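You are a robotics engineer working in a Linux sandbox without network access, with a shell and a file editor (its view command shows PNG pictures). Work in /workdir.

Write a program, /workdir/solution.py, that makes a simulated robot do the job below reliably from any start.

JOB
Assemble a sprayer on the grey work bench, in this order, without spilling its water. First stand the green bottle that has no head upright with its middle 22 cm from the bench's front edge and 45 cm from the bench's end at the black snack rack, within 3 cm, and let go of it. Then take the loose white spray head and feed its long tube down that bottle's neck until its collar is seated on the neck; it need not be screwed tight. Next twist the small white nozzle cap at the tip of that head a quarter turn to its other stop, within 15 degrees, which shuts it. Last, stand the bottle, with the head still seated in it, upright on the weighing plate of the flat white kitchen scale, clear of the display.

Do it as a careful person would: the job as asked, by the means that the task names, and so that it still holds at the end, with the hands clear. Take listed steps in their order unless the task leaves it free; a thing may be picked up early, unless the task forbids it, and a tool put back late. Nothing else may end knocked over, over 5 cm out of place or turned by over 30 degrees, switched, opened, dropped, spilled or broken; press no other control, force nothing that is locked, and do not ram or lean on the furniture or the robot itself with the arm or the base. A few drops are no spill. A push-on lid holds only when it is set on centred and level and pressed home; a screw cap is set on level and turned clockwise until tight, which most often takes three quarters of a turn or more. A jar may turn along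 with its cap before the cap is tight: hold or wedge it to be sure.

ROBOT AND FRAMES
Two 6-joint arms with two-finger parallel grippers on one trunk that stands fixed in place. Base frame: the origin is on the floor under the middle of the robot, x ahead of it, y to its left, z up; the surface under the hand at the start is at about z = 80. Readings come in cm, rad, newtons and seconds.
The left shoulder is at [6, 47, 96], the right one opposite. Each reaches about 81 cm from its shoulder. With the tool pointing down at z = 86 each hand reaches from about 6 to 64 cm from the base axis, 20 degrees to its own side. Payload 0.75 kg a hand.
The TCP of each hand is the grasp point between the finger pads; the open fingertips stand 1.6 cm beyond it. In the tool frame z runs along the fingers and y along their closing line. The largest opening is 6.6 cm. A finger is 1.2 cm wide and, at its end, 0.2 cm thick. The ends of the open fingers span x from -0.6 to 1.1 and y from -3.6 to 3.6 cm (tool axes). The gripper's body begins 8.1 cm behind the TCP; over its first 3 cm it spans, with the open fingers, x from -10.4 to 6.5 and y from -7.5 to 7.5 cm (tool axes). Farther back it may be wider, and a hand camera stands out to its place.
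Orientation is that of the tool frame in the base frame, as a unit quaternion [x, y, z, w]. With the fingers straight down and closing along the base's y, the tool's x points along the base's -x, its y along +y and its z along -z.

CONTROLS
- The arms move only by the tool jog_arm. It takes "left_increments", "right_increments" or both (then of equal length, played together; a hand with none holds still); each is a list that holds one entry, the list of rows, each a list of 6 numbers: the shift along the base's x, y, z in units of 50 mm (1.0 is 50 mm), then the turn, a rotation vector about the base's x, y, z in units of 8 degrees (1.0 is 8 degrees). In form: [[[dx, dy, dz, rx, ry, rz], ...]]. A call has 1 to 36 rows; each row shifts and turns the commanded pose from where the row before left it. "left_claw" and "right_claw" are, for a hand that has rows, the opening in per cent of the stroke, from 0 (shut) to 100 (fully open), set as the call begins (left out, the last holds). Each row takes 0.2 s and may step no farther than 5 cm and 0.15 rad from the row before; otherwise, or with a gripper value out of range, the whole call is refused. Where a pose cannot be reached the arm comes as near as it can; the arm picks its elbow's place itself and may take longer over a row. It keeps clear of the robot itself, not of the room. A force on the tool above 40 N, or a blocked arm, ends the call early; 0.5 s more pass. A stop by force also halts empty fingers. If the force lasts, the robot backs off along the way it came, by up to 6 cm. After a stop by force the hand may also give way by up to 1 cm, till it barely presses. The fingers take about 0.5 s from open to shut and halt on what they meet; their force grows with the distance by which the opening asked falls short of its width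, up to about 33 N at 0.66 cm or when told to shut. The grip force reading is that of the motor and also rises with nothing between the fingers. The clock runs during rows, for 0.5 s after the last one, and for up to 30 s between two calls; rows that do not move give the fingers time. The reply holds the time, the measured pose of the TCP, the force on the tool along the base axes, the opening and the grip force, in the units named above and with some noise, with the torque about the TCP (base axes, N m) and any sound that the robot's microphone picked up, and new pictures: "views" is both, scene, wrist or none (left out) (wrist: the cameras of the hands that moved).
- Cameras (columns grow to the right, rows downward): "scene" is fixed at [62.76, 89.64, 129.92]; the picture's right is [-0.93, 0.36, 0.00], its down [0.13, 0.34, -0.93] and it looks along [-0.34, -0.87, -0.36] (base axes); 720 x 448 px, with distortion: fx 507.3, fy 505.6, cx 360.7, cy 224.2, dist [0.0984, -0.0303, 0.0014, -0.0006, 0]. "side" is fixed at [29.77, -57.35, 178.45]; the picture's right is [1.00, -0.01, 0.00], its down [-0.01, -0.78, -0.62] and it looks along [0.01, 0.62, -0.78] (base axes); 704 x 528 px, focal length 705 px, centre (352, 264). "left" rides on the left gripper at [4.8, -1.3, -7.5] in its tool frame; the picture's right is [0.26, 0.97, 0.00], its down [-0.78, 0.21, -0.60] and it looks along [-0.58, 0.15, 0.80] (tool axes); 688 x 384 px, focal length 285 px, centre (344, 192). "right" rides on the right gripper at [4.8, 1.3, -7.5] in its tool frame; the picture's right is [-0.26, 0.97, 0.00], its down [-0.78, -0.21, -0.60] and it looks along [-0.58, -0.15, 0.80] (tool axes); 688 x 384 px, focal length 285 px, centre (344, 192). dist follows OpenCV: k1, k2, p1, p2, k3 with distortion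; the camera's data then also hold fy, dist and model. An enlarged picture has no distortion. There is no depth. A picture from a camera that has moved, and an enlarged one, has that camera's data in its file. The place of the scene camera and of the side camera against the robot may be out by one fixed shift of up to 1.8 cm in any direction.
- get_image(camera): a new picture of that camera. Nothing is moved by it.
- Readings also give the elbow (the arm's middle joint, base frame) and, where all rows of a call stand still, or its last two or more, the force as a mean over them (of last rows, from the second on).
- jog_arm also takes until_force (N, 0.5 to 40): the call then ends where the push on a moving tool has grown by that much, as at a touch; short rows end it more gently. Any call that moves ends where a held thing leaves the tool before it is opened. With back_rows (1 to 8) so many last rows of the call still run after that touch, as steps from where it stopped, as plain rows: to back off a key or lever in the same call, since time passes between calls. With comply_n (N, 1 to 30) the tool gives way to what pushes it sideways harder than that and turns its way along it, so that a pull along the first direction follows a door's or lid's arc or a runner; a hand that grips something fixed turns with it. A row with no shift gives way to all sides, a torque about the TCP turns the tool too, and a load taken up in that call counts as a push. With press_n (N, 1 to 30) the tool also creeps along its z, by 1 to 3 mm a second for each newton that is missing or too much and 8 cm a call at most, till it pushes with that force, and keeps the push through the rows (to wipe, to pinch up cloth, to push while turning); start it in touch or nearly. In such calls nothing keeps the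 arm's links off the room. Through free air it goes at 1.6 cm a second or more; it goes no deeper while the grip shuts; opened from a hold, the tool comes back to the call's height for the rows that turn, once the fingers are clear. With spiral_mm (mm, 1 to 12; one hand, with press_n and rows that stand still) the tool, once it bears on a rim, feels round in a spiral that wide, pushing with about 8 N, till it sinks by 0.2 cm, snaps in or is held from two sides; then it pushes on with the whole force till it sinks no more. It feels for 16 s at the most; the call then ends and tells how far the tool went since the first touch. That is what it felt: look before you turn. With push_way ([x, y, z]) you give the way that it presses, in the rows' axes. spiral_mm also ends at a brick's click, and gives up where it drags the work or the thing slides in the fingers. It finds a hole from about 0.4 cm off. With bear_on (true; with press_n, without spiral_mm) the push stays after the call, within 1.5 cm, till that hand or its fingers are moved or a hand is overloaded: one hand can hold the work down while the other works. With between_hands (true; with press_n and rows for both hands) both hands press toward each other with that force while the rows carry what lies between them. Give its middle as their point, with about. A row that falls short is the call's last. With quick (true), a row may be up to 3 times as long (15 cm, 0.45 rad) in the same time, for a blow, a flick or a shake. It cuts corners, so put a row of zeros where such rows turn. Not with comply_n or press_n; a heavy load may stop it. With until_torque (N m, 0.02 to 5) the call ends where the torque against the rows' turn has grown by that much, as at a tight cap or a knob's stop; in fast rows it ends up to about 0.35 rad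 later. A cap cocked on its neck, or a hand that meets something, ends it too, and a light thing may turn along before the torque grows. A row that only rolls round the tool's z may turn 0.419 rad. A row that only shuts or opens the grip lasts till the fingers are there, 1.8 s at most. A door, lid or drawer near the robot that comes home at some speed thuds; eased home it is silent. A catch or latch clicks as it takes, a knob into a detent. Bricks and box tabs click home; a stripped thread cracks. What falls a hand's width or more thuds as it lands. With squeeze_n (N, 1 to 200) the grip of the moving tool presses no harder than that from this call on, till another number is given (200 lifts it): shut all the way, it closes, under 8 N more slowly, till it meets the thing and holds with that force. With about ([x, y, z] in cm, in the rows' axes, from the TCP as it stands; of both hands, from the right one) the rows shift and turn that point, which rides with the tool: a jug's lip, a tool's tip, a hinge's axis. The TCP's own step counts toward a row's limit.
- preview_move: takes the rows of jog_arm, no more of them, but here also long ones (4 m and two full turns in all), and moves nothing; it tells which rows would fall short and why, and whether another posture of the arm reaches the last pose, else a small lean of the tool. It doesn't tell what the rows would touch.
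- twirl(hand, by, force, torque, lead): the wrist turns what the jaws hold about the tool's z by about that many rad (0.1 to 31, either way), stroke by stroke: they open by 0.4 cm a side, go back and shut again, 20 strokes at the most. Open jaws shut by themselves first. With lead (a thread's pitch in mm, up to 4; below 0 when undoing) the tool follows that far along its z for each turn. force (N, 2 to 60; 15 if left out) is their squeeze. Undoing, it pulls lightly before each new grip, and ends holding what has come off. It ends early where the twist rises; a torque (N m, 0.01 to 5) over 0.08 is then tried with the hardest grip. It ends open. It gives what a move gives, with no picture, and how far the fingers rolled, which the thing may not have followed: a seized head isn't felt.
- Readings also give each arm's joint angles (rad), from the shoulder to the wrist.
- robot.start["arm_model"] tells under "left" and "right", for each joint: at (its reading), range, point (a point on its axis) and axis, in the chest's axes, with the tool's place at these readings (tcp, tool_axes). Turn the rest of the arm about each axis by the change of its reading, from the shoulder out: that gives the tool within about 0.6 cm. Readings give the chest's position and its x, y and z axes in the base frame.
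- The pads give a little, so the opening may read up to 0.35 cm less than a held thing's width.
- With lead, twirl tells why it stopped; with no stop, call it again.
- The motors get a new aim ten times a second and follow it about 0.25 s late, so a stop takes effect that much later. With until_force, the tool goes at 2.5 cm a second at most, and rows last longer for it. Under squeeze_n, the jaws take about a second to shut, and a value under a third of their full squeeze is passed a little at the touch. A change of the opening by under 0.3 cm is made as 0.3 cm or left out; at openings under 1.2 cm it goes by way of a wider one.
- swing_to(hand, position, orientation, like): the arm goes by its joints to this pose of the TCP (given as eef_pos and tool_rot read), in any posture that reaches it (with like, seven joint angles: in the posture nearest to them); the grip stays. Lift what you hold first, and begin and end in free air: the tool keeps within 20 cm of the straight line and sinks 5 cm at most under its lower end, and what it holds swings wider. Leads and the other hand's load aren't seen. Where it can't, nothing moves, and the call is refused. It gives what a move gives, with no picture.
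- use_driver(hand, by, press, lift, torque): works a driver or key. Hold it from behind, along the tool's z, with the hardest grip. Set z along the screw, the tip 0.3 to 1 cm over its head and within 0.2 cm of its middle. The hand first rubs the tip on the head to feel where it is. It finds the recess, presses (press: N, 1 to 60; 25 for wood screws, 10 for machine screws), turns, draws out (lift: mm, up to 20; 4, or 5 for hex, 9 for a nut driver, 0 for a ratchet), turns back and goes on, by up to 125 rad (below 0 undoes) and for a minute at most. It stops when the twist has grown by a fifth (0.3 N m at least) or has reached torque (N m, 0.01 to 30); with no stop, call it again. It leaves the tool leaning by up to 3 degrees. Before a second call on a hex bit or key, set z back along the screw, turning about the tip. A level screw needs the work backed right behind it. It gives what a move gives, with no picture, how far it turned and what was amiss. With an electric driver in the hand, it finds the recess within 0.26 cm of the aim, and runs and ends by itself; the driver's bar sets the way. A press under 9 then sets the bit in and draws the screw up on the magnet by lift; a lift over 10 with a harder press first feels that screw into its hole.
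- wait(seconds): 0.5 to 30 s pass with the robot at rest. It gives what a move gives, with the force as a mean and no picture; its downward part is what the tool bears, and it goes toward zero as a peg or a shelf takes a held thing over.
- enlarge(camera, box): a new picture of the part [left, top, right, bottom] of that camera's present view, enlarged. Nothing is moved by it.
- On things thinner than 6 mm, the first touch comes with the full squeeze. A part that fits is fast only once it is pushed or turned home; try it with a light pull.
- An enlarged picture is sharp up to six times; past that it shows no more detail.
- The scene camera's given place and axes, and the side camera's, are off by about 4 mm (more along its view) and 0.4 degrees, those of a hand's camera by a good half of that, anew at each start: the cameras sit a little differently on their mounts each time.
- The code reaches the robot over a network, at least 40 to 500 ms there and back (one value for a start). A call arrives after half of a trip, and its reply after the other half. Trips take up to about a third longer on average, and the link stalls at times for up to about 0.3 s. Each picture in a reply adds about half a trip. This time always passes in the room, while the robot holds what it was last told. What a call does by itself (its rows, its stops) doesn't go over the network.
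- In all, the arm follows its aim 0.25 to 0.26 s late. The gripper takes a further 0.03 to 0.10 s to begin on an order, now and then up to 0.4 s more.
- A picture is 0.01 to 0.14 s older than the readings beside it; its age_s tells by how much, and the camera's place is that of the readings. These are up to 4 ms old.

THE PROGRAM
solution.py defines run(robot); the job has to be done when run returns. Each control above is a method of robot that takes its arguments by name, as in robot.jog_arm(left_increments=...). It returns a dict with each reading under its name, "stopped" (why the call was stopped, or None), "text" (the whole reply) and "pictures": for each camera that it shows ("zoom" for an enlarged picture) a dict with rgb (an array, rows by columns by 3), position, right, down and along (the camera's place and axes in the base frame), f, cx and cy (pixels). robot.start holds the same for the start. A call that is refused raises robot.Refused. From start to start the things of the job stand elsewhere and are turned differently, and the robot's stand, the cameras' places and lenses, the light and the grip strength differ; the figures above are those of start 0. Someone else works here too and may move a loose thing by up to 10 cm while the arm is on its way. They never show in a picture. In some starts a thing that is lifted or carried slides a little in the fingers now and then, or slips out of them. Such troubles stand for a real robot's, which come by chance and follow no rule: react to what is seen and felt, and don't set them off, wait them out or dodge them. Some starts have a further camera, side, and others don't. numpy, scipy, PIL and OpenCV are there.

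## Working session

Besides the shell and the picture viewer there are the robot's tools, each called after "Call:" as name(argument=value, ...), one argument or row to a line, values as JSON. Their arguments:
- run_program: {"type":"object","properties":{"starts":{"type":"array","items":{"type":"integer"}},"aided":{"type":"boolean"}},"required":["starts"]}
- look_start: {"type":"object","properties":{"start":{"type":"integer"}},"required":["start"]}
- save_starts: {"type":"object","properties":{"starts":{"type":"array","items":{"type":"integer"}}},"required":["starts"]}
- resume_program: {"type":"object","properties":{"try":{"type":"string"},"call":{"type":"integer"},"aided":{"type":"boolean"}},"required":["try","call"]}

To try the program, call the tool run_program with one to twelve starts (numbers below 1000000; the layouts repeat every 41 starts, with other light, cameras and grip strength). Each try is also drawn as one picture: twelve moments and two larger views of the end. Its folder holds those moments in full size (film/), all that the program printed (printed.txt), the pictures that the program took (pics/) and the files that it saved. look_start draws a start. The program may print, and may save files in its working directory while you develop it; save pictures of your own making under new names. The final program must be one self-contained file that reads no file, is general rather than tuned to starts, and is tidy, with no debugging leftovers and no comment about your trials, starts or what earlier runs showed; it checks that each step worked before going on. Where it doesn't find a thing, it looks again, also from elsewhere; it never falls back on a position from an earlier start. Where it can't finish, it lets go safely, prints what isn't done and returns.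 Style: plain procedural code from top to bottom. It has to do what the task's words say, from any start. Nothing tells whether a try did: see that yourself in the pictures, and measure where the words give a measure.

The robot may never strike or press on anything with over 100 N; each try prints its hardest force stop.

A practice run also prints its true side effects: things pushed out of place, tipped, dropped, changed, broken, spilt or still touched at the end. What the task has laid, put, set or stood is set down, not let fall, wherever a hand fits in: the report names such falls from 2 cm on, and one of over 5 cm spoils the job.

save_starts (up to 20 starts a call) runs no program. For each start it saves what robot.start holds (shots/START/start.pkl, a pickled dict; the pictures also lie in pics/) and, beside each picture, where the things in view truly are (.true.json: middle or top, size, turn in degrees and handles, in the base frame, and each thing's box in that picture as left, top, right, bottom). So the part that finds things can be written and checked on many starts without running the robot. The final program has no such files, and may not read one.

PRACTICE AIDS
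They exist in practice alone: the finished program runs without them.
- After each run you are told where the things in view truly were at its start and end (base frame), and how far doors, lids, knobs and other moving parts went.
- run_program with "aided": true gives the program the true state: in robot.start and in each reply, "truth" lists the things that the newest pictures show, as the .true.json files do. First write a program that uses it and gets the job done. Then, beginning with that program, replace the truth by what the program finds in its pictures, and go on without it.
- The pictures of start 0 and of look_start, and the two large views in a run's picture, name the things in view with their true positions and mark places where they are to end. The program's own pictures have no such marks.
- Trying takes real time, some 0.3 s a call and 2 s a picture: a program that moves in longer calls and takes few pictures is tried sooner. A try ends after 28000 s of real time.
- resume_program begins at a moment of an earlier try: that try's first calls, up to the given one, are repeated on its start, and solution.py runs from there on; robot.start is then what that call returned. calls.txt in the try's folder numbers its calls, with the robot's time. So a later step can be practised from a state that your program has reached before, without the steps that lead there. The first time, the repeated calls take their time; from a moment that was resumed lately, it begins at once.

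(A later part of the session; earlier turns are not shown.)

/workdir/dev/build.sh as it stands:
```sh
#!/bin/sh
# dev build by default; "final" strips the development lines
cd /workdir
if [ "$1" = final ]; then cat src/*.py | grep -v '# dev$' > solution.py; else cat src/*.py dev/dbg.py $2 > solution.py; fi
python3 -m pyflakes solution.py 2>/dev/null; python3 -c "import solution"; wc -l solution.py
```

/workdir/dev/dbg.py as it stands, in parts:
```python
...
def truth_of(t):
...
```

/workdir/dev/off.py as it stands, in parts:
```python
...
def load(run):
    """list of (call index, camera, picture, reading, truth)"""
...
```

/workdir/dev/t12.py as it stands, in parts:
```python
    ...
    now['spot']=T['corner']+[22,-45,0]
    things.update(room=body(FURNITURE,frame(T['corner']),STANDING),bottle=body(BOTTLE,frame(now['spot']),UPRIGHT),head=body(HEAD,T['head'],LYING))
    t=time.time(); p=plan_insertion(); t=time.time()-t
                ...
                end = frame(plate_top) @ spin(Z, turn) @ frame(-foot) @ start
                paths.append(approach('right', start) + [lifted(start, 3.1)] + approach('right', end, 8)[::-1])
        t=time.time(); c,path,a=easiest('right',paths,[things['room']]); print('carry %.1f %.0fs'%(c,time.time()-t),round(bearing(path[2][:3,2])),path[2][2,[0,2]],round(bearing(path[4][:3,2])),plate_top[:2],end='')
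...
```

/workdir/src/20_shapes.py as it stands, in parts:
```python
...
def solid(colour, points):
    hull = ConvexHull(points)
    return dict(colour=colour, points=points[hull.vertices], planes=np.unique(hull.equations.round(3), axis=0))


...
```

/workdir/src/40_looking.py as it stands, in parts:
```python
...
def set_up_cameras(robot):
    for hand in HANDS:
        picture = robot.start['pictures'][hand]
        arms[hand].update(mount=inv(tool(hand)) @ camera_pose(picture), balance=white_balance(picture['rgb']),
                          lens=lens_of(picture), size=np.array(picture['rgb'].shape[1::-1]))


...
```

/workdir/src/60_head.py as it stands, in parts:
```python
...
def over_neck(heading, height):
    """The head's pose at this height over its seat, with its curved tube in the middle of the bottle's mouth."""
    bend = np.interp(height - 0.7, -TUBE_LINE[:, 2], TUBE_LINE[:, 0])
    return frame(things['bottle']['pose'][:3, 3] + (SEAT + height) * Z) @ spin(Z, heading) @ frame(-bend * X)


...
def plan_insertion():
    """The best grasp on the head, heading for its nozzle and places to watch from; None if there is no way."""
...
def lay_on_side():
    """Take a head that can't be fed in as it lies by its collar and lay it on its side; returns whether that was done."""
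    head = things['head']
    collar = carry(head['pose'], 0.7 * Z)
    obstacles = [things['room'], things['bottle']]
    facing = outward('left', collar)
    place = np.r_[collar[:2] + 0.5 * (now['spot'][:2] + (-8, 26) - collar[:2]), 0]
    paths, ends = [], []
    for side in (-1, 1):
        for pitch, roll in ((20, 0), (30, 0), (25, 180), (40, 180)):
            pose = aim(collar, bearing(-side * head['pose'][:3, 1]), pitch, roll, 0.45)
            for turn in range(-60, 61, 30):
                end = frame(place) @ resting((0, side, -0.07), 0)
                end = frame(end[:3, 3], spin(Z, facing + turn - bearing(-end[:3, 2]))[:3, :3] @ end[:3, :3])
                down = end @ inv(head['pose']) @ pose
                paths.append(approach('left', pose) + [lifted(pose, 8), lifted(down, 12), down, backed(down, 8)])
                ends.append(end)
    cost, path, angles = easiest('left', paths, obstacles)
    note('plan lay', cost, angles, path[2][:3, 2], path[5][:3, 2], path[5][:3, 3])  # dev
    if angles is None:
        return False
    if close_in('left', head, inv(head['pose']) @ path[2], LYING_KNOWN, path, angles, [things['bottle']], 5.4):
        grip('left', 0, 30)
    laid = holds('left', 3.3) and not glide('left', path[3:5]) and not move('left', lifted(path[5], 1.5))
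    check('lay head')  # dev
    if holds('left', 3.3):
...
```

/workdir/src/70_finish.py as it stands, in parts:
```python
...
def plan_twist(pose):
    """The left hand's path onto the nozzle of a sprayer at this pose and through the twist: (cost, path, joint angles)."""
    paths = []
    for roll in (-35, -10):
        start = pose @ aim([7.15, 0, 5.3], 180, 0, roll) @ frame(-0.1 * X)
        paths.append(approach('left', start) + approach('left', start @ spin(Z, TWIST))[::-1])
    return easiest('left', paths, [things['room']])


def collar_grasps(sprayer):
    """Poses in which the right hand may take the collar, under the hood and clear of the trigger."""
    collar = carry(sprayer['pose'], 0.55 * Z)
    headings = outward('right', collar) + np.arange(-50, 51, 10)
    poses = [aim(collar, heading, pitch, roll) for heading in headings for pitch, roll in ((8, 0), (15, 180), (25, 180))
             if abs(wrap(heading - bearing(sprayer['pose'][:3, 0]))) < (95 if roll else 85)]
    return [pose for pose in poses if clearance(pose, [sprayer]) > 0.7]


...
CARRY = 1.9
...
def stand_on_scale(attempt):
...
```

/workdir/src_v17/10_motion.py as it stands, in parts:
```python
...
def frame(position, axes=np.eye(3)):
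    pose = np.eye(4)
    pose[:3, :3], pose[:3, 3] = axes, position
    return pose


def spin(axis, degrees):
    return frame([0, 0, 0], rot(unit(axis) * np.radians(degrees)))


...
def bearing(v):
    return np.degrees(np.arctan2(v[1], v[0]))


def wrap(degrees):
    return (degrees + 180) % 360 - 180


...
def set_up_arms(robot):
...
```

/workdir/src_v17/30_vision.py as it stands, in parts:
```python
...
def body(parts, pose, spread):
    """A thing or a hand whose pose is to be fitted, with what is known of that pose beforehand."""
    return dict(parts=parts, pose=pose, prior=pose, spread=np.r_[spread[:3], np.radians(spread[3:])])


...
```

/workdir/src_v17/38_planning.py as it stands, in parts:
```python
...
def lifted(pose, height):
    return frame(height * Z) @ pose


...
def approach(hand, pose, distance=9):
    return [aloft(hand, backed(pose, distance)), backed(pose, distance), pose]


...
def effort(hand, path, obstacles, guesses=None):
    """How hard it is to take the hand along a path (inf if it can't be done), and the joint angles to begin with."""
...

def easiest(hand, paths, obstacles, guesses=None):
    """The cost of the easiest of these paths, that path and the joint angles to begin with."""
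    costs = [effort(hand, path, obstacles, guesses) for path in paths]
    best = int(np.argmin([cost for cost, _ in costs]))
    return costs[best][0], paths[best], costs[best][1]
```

View /tmp/m.jpg

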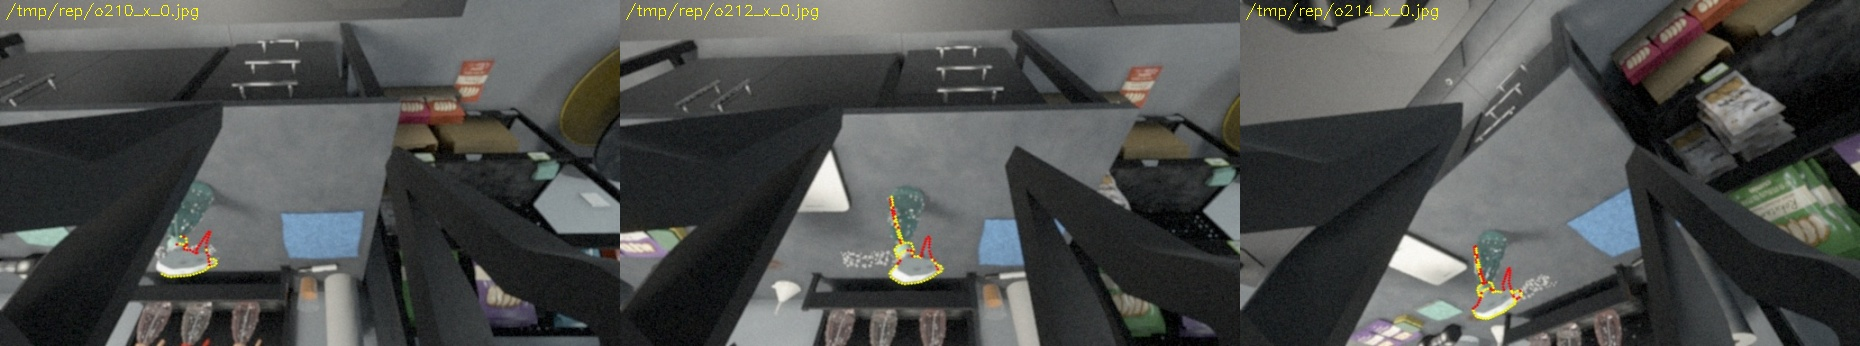

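```bash
cd /workdir && sed -i "s/room=body(FURNITURE,frame(T\['corner'\]),STANDING)/room=body([TRUNK]+[solid('black',p['points']+T['corner']) for p in FURNITURE],np.eye(4),STANDING)/; s/lifted(start, 3.1)/lifted(start, 3.7)/" dev/t12.py && export OMP_NUM_THREADS=1 && (timeout 560 python3 dev/t12.py 0 $(seq 2 20) > /tmp/p1.txt 2>&1 & timeout 560 python3 dev/t12.py $(seq 21 40) > /tmp/p2.txt 2>&1; wait); cat /tmp/p1.txt /tmp/p2.txt | sed 's/  */ /g; s/\[[^]]*\] \[[^]]*\] \[[^]]*\] \[/[/' | cut -c1-170
```

```text
0 [49. 11.] 3s cost 0.9 heading 110 [30, 94] twist 0.2 hold 1.0 1s 73 [-0.97 -0.26] carry 0.3 4s 73 [-0.97 -0.26] 73 [ 41.3 -12. ]
2 [49. 1. 80.] None 2s [-0.03 0. -1. ]
3 [49. 6.] 3s cost 0.9 heading 106 [19, 83] twist 0.2 hold 1.1 1s 81 [-0.97 -0.26] carry 0.2 4s 21 [-0.91 -0.42] -29 [ 42.6 -17. ]
4 [44. 6.] 3s cost 0.8 heading 103 [14, 78] twist 0.2 hold 1.1 1s 74 [-0.97 -0.26] carry 0.1 4s 14 [-0.91 -0.42] -36 [ 39.3 -17. ]
5 [44. 11.] 3s cost 0.9 heading 107 [25, 89] twist 0.2 hold 1.0 1s 77 [-0.97 -0.26] carry 0.3 4s 87 [-0.91 -0.42] 87 [ 36.9 -12. ]
6 [49. 6.] 3s cost 0.9 heading 106 [19, 83] twist 0.2 hold 1.1 1s 81 [-0.97 -0.26] carry 0.3 4s 71 [-0.91 -0.42] 71 [ 62.3 -17. ]
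7 [44. 11.] 3s cost 0.9 heading 107 [25, 89] twist 0.2 hold 1.0 1s 77 [-0.97 -0.26] carry 0.3 4s 87 [-0.91 -0.42] 62 [ 52.6 -12. ]
8 [49. 6.] 3s cost 0.8 heading 106 [19, 83] twist 0.2 hold 1.1 1s 81 [-0.97 -0.26] carry 0.1 4s 21 [-0.91 -0.42] -4 [ 67.4 -17. ]
9 [44. 6.] 3s cost 0.9 heading 103 [31, 95] twist 0.2 hold 1.0 1s 74 [-0.97 -0.26] carry 0.2 4s 84 [-0.91 -0.42] 59 [ 41. -17.]
10 [44. 11.] 3s cost 0.8 heading 107 [25, 89] twist 0.2 hold 1.1 1s 77 [-0.97 -0.26] carry 0.2 5s 27 [-0.91 -0.42] -23 [ 45.8 -15.4]
11 [49. 11.] 3s cost 0.9 heading 110 [14, 78] twist 0.2 hold 1.1 1s 73 [-0.97 -0.26] carry 0.2 4s 33 [-0.97 -0.26] -17 [ 40.5 -12. ]
12 [44. 6.] 3s cost 0.8 heading 103 [15, 79] twist 0.2 hold 1.1 1s 74 [-0.97 -0.26] carry 0.1 4s 14 [-0.91 -0.42] -11 [ 59.1 -17. ]
13 [44. 11.] 3s cost 0.9 heading 107 [25, 89] twist 0.2 hold 1.1 1s 77 [-0.97 -0.26] carry 0.2 5s 27 [-0.91 -0.42] -23 [ 52.1 -12. ]
14 [44. 11. 80.] None 2s [-0.15 0. -0.99]
15 [44. 11.] 3s cost 0.8 heading 107 [25, 89] twist 0.2 hold 1.1 1s 77 [-0.97 -0.26] carry 0.2 5s 27 [-0.91 -0.42] -23 [ 48.5 -12. ]
16 [44. 11. 80.] None 2s [ 0.09 0. -1. ]
17 [44. 11.] 3s cost 0.9 heading 107 [25, 89] twist 0.2 hold 1.0 1s 77 [-0.97 -0.26] carry 0.3 4s 87 [-0.91 -0.42] 62 [ 40.6 -12. ]
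18 [49. 6.] 3s cost 0.9 heading 106 [19, 83] twist 0.2 hold 1.1 1s 81 [-0.97 -0.26] carry 0.2 4s 21 [-0.91 -0.42] -4 [ 63.1 -17. ]
19 [44. 11.] 3s cost 0.9 heading 107 [25, 89] twist 0.2 hold 1.0 1s 77 [-0.97 -0.26] carry 0.3 4s 87 [-0.91 -0.42] 62 [ 41.7 -12. ]
20 [44. 6.] 3s cost 0.9 heading 103 [15, 79] twist 0.2 hold 1.1 1s 74 [-0.97 -0.26] carry 0.2 5s 14 [-0.91 -0.42] -36 [ 53.9 -17. ]
21 [44. 11.] 3s cost 0.9 heading 107 [25, 89] twist 0.2 hold 1.0 1s 77 [-0.97 -0.26] carry 0.3 4s 87 [-0.91 -0.42] 62 [ 58.3 -12. ]
22 [54. 11.] 6s cost 4.8 heading 83 [51, 91] twist 0.2 hold 2.4 1s 30 [-0.97 -0.26] carry 1.4 6s 70 [ 0.99 -0.14] 70 [ 47.9 -12. ]
23 [44. 6. 80.] None 2s [ 0.09 -0. -1. ]
24 [44. 1.] 3s cost 0.8 heading 100 [4, 68] twist 0.2 hold 1.1 1s 72 [-0.97 -0.26] carry 0.2 5s 12 [-0.91 -0.42] -38 [ 39.7 -22. ]
25 [49. 6.] 3s cost 0.9 heading 106 [19, 83] twist 0.2 hold 1.1 1s 81 [-0.97 -0.26] carry 0.3 4s 71 [-0.91 -0.42] 71 [ 43.4 -17. ]
26 [49. 6.] 3s cost 0.8 heading 106 [19, 83] twist 0.2 hold 1.1 1s 81 [-0.97 -0.26] carry 0.1 4s 21 [-0.91 -0.42] -29 [ 57.6 -17. ]
27 [44. 11.] 3s cost 0.9 heading 107 [25, 89] twist 0.2 hold 1.0 1s 77 [-0.97 -0.26] carry 0.3 4s 87 [-0.91 -0.42] 62 [ 59.3 -12. ]
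28 [44. 11.] 3s cost 0.9 heading 107 [25, 89] twist 0.2 hold 1.1 1s 77 [-0.97 -0.26] carry 0.2 5s 27 [-0.91 -0.42] 2 [ 64.3 -12. ]
29 [44. 6.] 3s cost 0.9 heading 103 [31, 95] twist 0.2 hold 1.0 1s 74 [-0.97 -0.26] carry 0.2 4s 84 [-0.91 -0.42] 59 [ 37.1 -17. ]
30 [49. 6.] 3s cost 0.9 heading 106 [19, 83] twist 0.2 hold 1.1 1s 81 [-0.97 -0.26] carry 0.2 4s 21 [-0.91 -0.42] -29 [ 44. -17.]
31 [44. 11.] 3s cost 0.9 heading 107 [25, 89] twist 0.2 hold 1.0 1s 77 [-0.97 -0.26] carry 0.3 4s 87 [-0.91 -0.42] 62 [ 59.9 -12. ]
32 [44. 1.] 3s cost 0.8 heading 100 [4, 68] twist 0.2 hold 1.1 1s 72 [-0.97 -0.26] carry 0.1 4s 12 [-0.91 -0.42] -38 [ 38.1 -22. ]
33 [54. 6.] 3s cost 0.8 heading 109 [8, 72] twist 0.2 hold 1.0 1s 68 [-0.97 -0.26] carry 0.2 4s 28 [-0.91 -0.42] -22 [ 49. -17.]
34 [49. 6.] 3s cost 0.9 heading 106 [19, 83] twist 0.2 hold 1.1 1s 81 [-0.97 -0.26] carry 0.3 4s 71 [-0.91 -0.42] 71 [ 40.4 -17. ]
35 [44. 1.] 3s cost 0.9 heading 100 [4, 68] twist 0.2 hold 1.1 1s 72 [-0.97 -0.26] carry 0.2 4s 12 [-0.91 -0.42] -38 [ 39.1 -22. ]
36 [54. 6.] 3s cost 0.8 heading 109 [8, 72] twist 0.2 hold 1.0 1s 68 [-0.97 -0.26] carry 0.2 4s 28 [-0.91 -0.42] -22 [ 48.2 -17. ]
37 [54. 6.] 3s cost 0.9 heading 110 [8, 72] twist 0.2 hold 1.0 1s 68 [-0.97 -0.26] carry 0.2 4s 28 [-0.91 -0.42] 3 [ 66. -17.]
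38 [44. 11.] 3s cost 0.9 heading 107 [25, 89] twist 0.2 hold 1.0 1s 77 [-0.97 -0.26] carry 0.3 4s 87 [-0.91 -0.42] 62 [ 58.1 -12. ]
39 [49. 6.] 5s cost 2.1 heading 76 [43, 99] twist 0.2 hold 0.9 1s 31 [-0.97 -0.26] carry 0.1 5s 21 [-0.91 -0.42] -29 [ 58.3 -17. ]
40 [49. 11.] 3s cost 0.9 heading 110 [30, 94] twist 0.2 hold 1.0 1s 73 [-0.97 -0.26] carry 0.3 4s 73 [-0.97 -0.26] 73 [ 42.9 -12. ]
```

```bash
cd /workdir && python3 - <<'EOF'
s=open('src/38_planning.py').read()
s=s.replace('''def easiest(hand, paths, obstacles, guesses=None):
    """The cost of the easiest of these paths, that path and the joint angles to begin with."""
    costs = [effort(hand, path, obstacles, guesses) for path in paths]
    best = int(np.argmin([cost for cost, _ in costs]))
''','''def easiest(hand, paths, obstacles, guesses=None, penalties=0):
    """The cost of the easiest of these paths, that path and the joint angles to begin with."""
    costs = [effort(hand, path, obstacles, guesses) for path in paths]
    best = int(np.argmin(np.add([cost for cost, _ in costs], penalties)))
''')
open('src/38_planning.py','w').write(s)
s=open('src/70_finish.py').read()
s=s.replace('''    paths = []
    for start in collar_grasps(sprayer):
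        for turn in (-50, -25, 0):
            end = frame(plate_top) @ spin(Z, turn) @ frame(-foot) @ start
            paths.append(approach('right', start) + [lifted(start, PLATE + CARRY)] + approach('right', end, 8)[::-1])
    cost, path, angles = easiest('right', paths, [things['room']])
''','''    paths, penalties = [], []
    for start in collar_grasps(sprayer):
        for turn in (-50, -25, 0):
            end = frame(plate_top) @ spin(Z, turn) @ frame(-foot) @ start
            paths.append(approach('right', start) + [lifted(start, PLATE + CARRY)] + approach('right', end, 8)[::-1])
            penalties.append(1 - start[:3, 2] @ sprayer['pose'][:3, 0] - turn / 200)
    cost, path, angles = easiest('right', paths, [things['room']], penalties=penalties)
''')
open('src/70_finish.py','w').write(s)
s=open('src/60_head.py').read()
s=s.replace("    paths, ends = [], []\n","    paths = []\n").replace("                ends.append(end)\n","")
open('src/60_head.py','w').write(s)
EOF
cat > dev/t27.py <<'EOF'
import sys,glob,json
for f in sorted(glob.glob('/workdir/src/*.py'))+['/workdir/dev/dbg.py']: exec(open(f).read())
_easiest=easiest
def easiest(*a,**k):
    r=_easiest(*a,**k); now['last']=r; return r
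class Stop(Exception): pass
def stop(*a,**k): raise Stop
close_in=take_collar=stop
def survey_scale(a): return True
for n in map(int,sys.argv[1:]):
    st=pickle.load(open(f'shots/{n}/start.pkl','rb'))
    class R: start=st
    set_up_arms(R); set_up_cameras(R); things.clear(); T={}
    for f in glob.glob(f'shots/{n}/pics/*.true.json'):
        j=json.load(open(f)); T.update(truth_of(j if isinstance(j,list) else j['things']))
    now['spot']=T['corner']+[22,-45,0]
    things.update(room=body([TRUNK]+[solid('black',p['points']+T['corner']) for p in FURNITURE],np.eye(4),STANDING),bottle=body(BOTTLE,frame(now['spot']),UPRIGHT),head=body(HEAD,T['head'],LYING),scale=body(SCALE,T['scale'],STANDING))
    p=plan_insertion(); print(n,T['head'][:3,3],T['head'][2,:3],end=' ')
    if p is None:
        try: lay_on_side(); print('cannot lay'); continue
        except Stop: pass
        c,path,a=now['last']; things['head']['pose']=path[5]@inv(path[2])@T['head']
        print('lay %.1f'%c,path[2][:3,2],path[2][2,0].round(1),'->',things['head']['pose'][:3,3],things['head']['pose'][:3,2],end=' '); p=plan_insertion()
    print('ins %.1f %.0f'%(p['cost'],p['heading']),end=' ')
    things['head']['pose']=over_neck(p['heading'],0)
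    try: stand_on_scale(0)
    except Stop: pass
    c,path,a=now['last']; print('carry %.1f'%c,round(bearing(path[2][:3,2])),path[2][2,[0,2]],round(bearing(path[4][:3,2])))
EOF
export OMP_NUM_THREADS=1; python3 dev/t27.py 2 14 16 23 3 4 8 22 24 37 39
```

```text
2 [29.54 23.05 86.96] [-0.03  0.   -1.  ] lay 0.2 [ 0.75  0.14 -0.64] -0.8 -> [35.27 25.04 81.79] [ 0.27  0.96 -0.07] ins 1.8 73 carry 0.2 78 [ 0.99 -0.14] 78
14 [43.23 34.2  87.07] [-0.15  0.   -0.99] lay 0.1 [ 0.68  0.36 -0.64] -0.8 -> [39.59 35.65 81.79] [-0.19  0.98 -0.07] ins 1.6 67 carry 0.3 77 [ 0.99 -0.14] 77
16 [49.42 35.46 86.68] [ 0.09  0.   -1.  ] lay 0.2 [ 0.75  0.14 -0.64] -0.8 -> [42.72 36.2  81.79] [-0.26  0.96 -0.07] ins 1.7 67 carry 0.3 77 [ 0.99 -0.14] 77
23 [39.66 28.82 86.68] [ 0.09 -0.   -1.  ] lay 0.5 [ 0.75 -0.16 -0.64] -0.8 -> [37.82 30.38 81.79] [-0.03  1.   -0.07] ins 1.5 73 carry 0.3 84 [ 0.99 -0.14] 84
3 [31.25 32.49 82.51] [ 0.97 -0.01  0.26] ins 0.9 106 carry 0.2 91 [ 0.99 -0.14] 91
4 [27.95 32.6  82.52] [0.97 0.   0.26] ins 0.8 103 carry 0.2 104 [ 0.99 -0.14] 104
8 [55.91 31.64 82.62] [ 0.97 -0.    0.23] ins 0.8 106 carry 0.2 91 [ 0.99 -0.14] 66
22 [40.53 38.94 81.72] [-0.01  1.   -0.07] ins 4.8 83 carry 1.4 70 [ 0.99 -0.14] 70
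24 [28.4  28.2  82.52] [0.97 0.   0.26] ins 0.8 100 carry 0.2 102 [ 0.99 -0.14] 102
37 [53.55 33.27 82.51] [0.97 0.   0.26] ins 0.9 110 carry 0.3 68 [ 0.99 -0.14] 68
39 [51.89 30.82 81.73] [-0.01  1.   -0.07] ins 2.1 76 carry 0.2 81 [ 0.99 -0.14] 81
```

```bash
cd /workdir && python3 - <<'EOF'
s=open('src/70_finish.py').read()
s=s.replace('''    poses = [aim(collar, heading, pitch, roll) for heading in headings for pitch, roll in ((8, 0), (15, 180), (25, 180))
             if abs(wrap(heading - bearing(sprayer['pose'][:3, 0]))) < (95 if roll else 85)]
''','''    poses = [aim(collar, heading, pitch, 180) for heading in headings for pitch in (8, 16, 24)
             if abs(wrap(heading - bearing(sprayer['pose'][:3, 0]))) < 95]
''')
open('src/70_finish.py','w').write(s)
EOF
export OMP_NUM_THREADS=1; python3 dev/t27.py 2 14 3 4 8 22 24 37 39 28 36 | sed 's/.*ins/ins/'
```

```text
ins 1.8 73 carry 0.3 68 [-0.99 -0.14] 68
ins 1.6 67 carry 0.3 77 [-0.96 -0.28] 77
ins 0.9 106 carry 0.3 91 [-0.99 -0.14] 91
ins 0.8 103 carry 0.3 104 [-0.99 -0.14] 104
ins 0.8 106 carry 0.3 91 [-0.99 -0.14] 66
ins 4.8 83 carry 1.5 70 [-0.99 -0.14] 70
ins 0.8 100 carry 0.3 102 [-0.99 -0.14] 102
ins 0.9 110 carry 0.3 68 [-0.99 -0.14] 68
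ins 2.1 76 carry 0.3 71 [-0.99 -0.14] 71
ins 0.9 107 carry 0.3 87 [-0.99 -0.14] 62
ins 0.8 109 carry 0.3 78 [-0.99 -0.14] 78
```

```bash
cd /workdir && sed -i 's/for pitch in (8, 16, 24)/for pitch in (14, 24)/' src/70_finish.py && export OMP_NUM_THREADS=1; python3 dev/t27.py 2 14 3 22 24 37 39 28 | sed 's/.*ins/ins/'; dev/build.sh; python3 -m pyflakes solution.py 2>/dev/null | head; python3 -c "import ast;ast.parse(open('solution.py').read())"
```

```text
ins 1.8 73 carry 0.3 68 [-0.97 -0.24] 68
ins 1.6 67 carry 0.3 77 [-0.97 -0.24] 77
ins 0.9 106 carry 0.3 91 [-0.97 -0.24] 91
ins 4.8 83 carry 1.8 70 [-0.97 -0.24] 70
ins 0.8 100 carry 0.3 102 [-0.97 -0.24] 102
ins 0.9 110 carry 0.3 68 [-0.91 -0.41] 68
ins 2.1 76 carry 0.3 71 [-0.97 -0.24] 71
ins 0.9 107 carry 0.3 87 [-0.97 -0.24] 62
1430 solution.py
```

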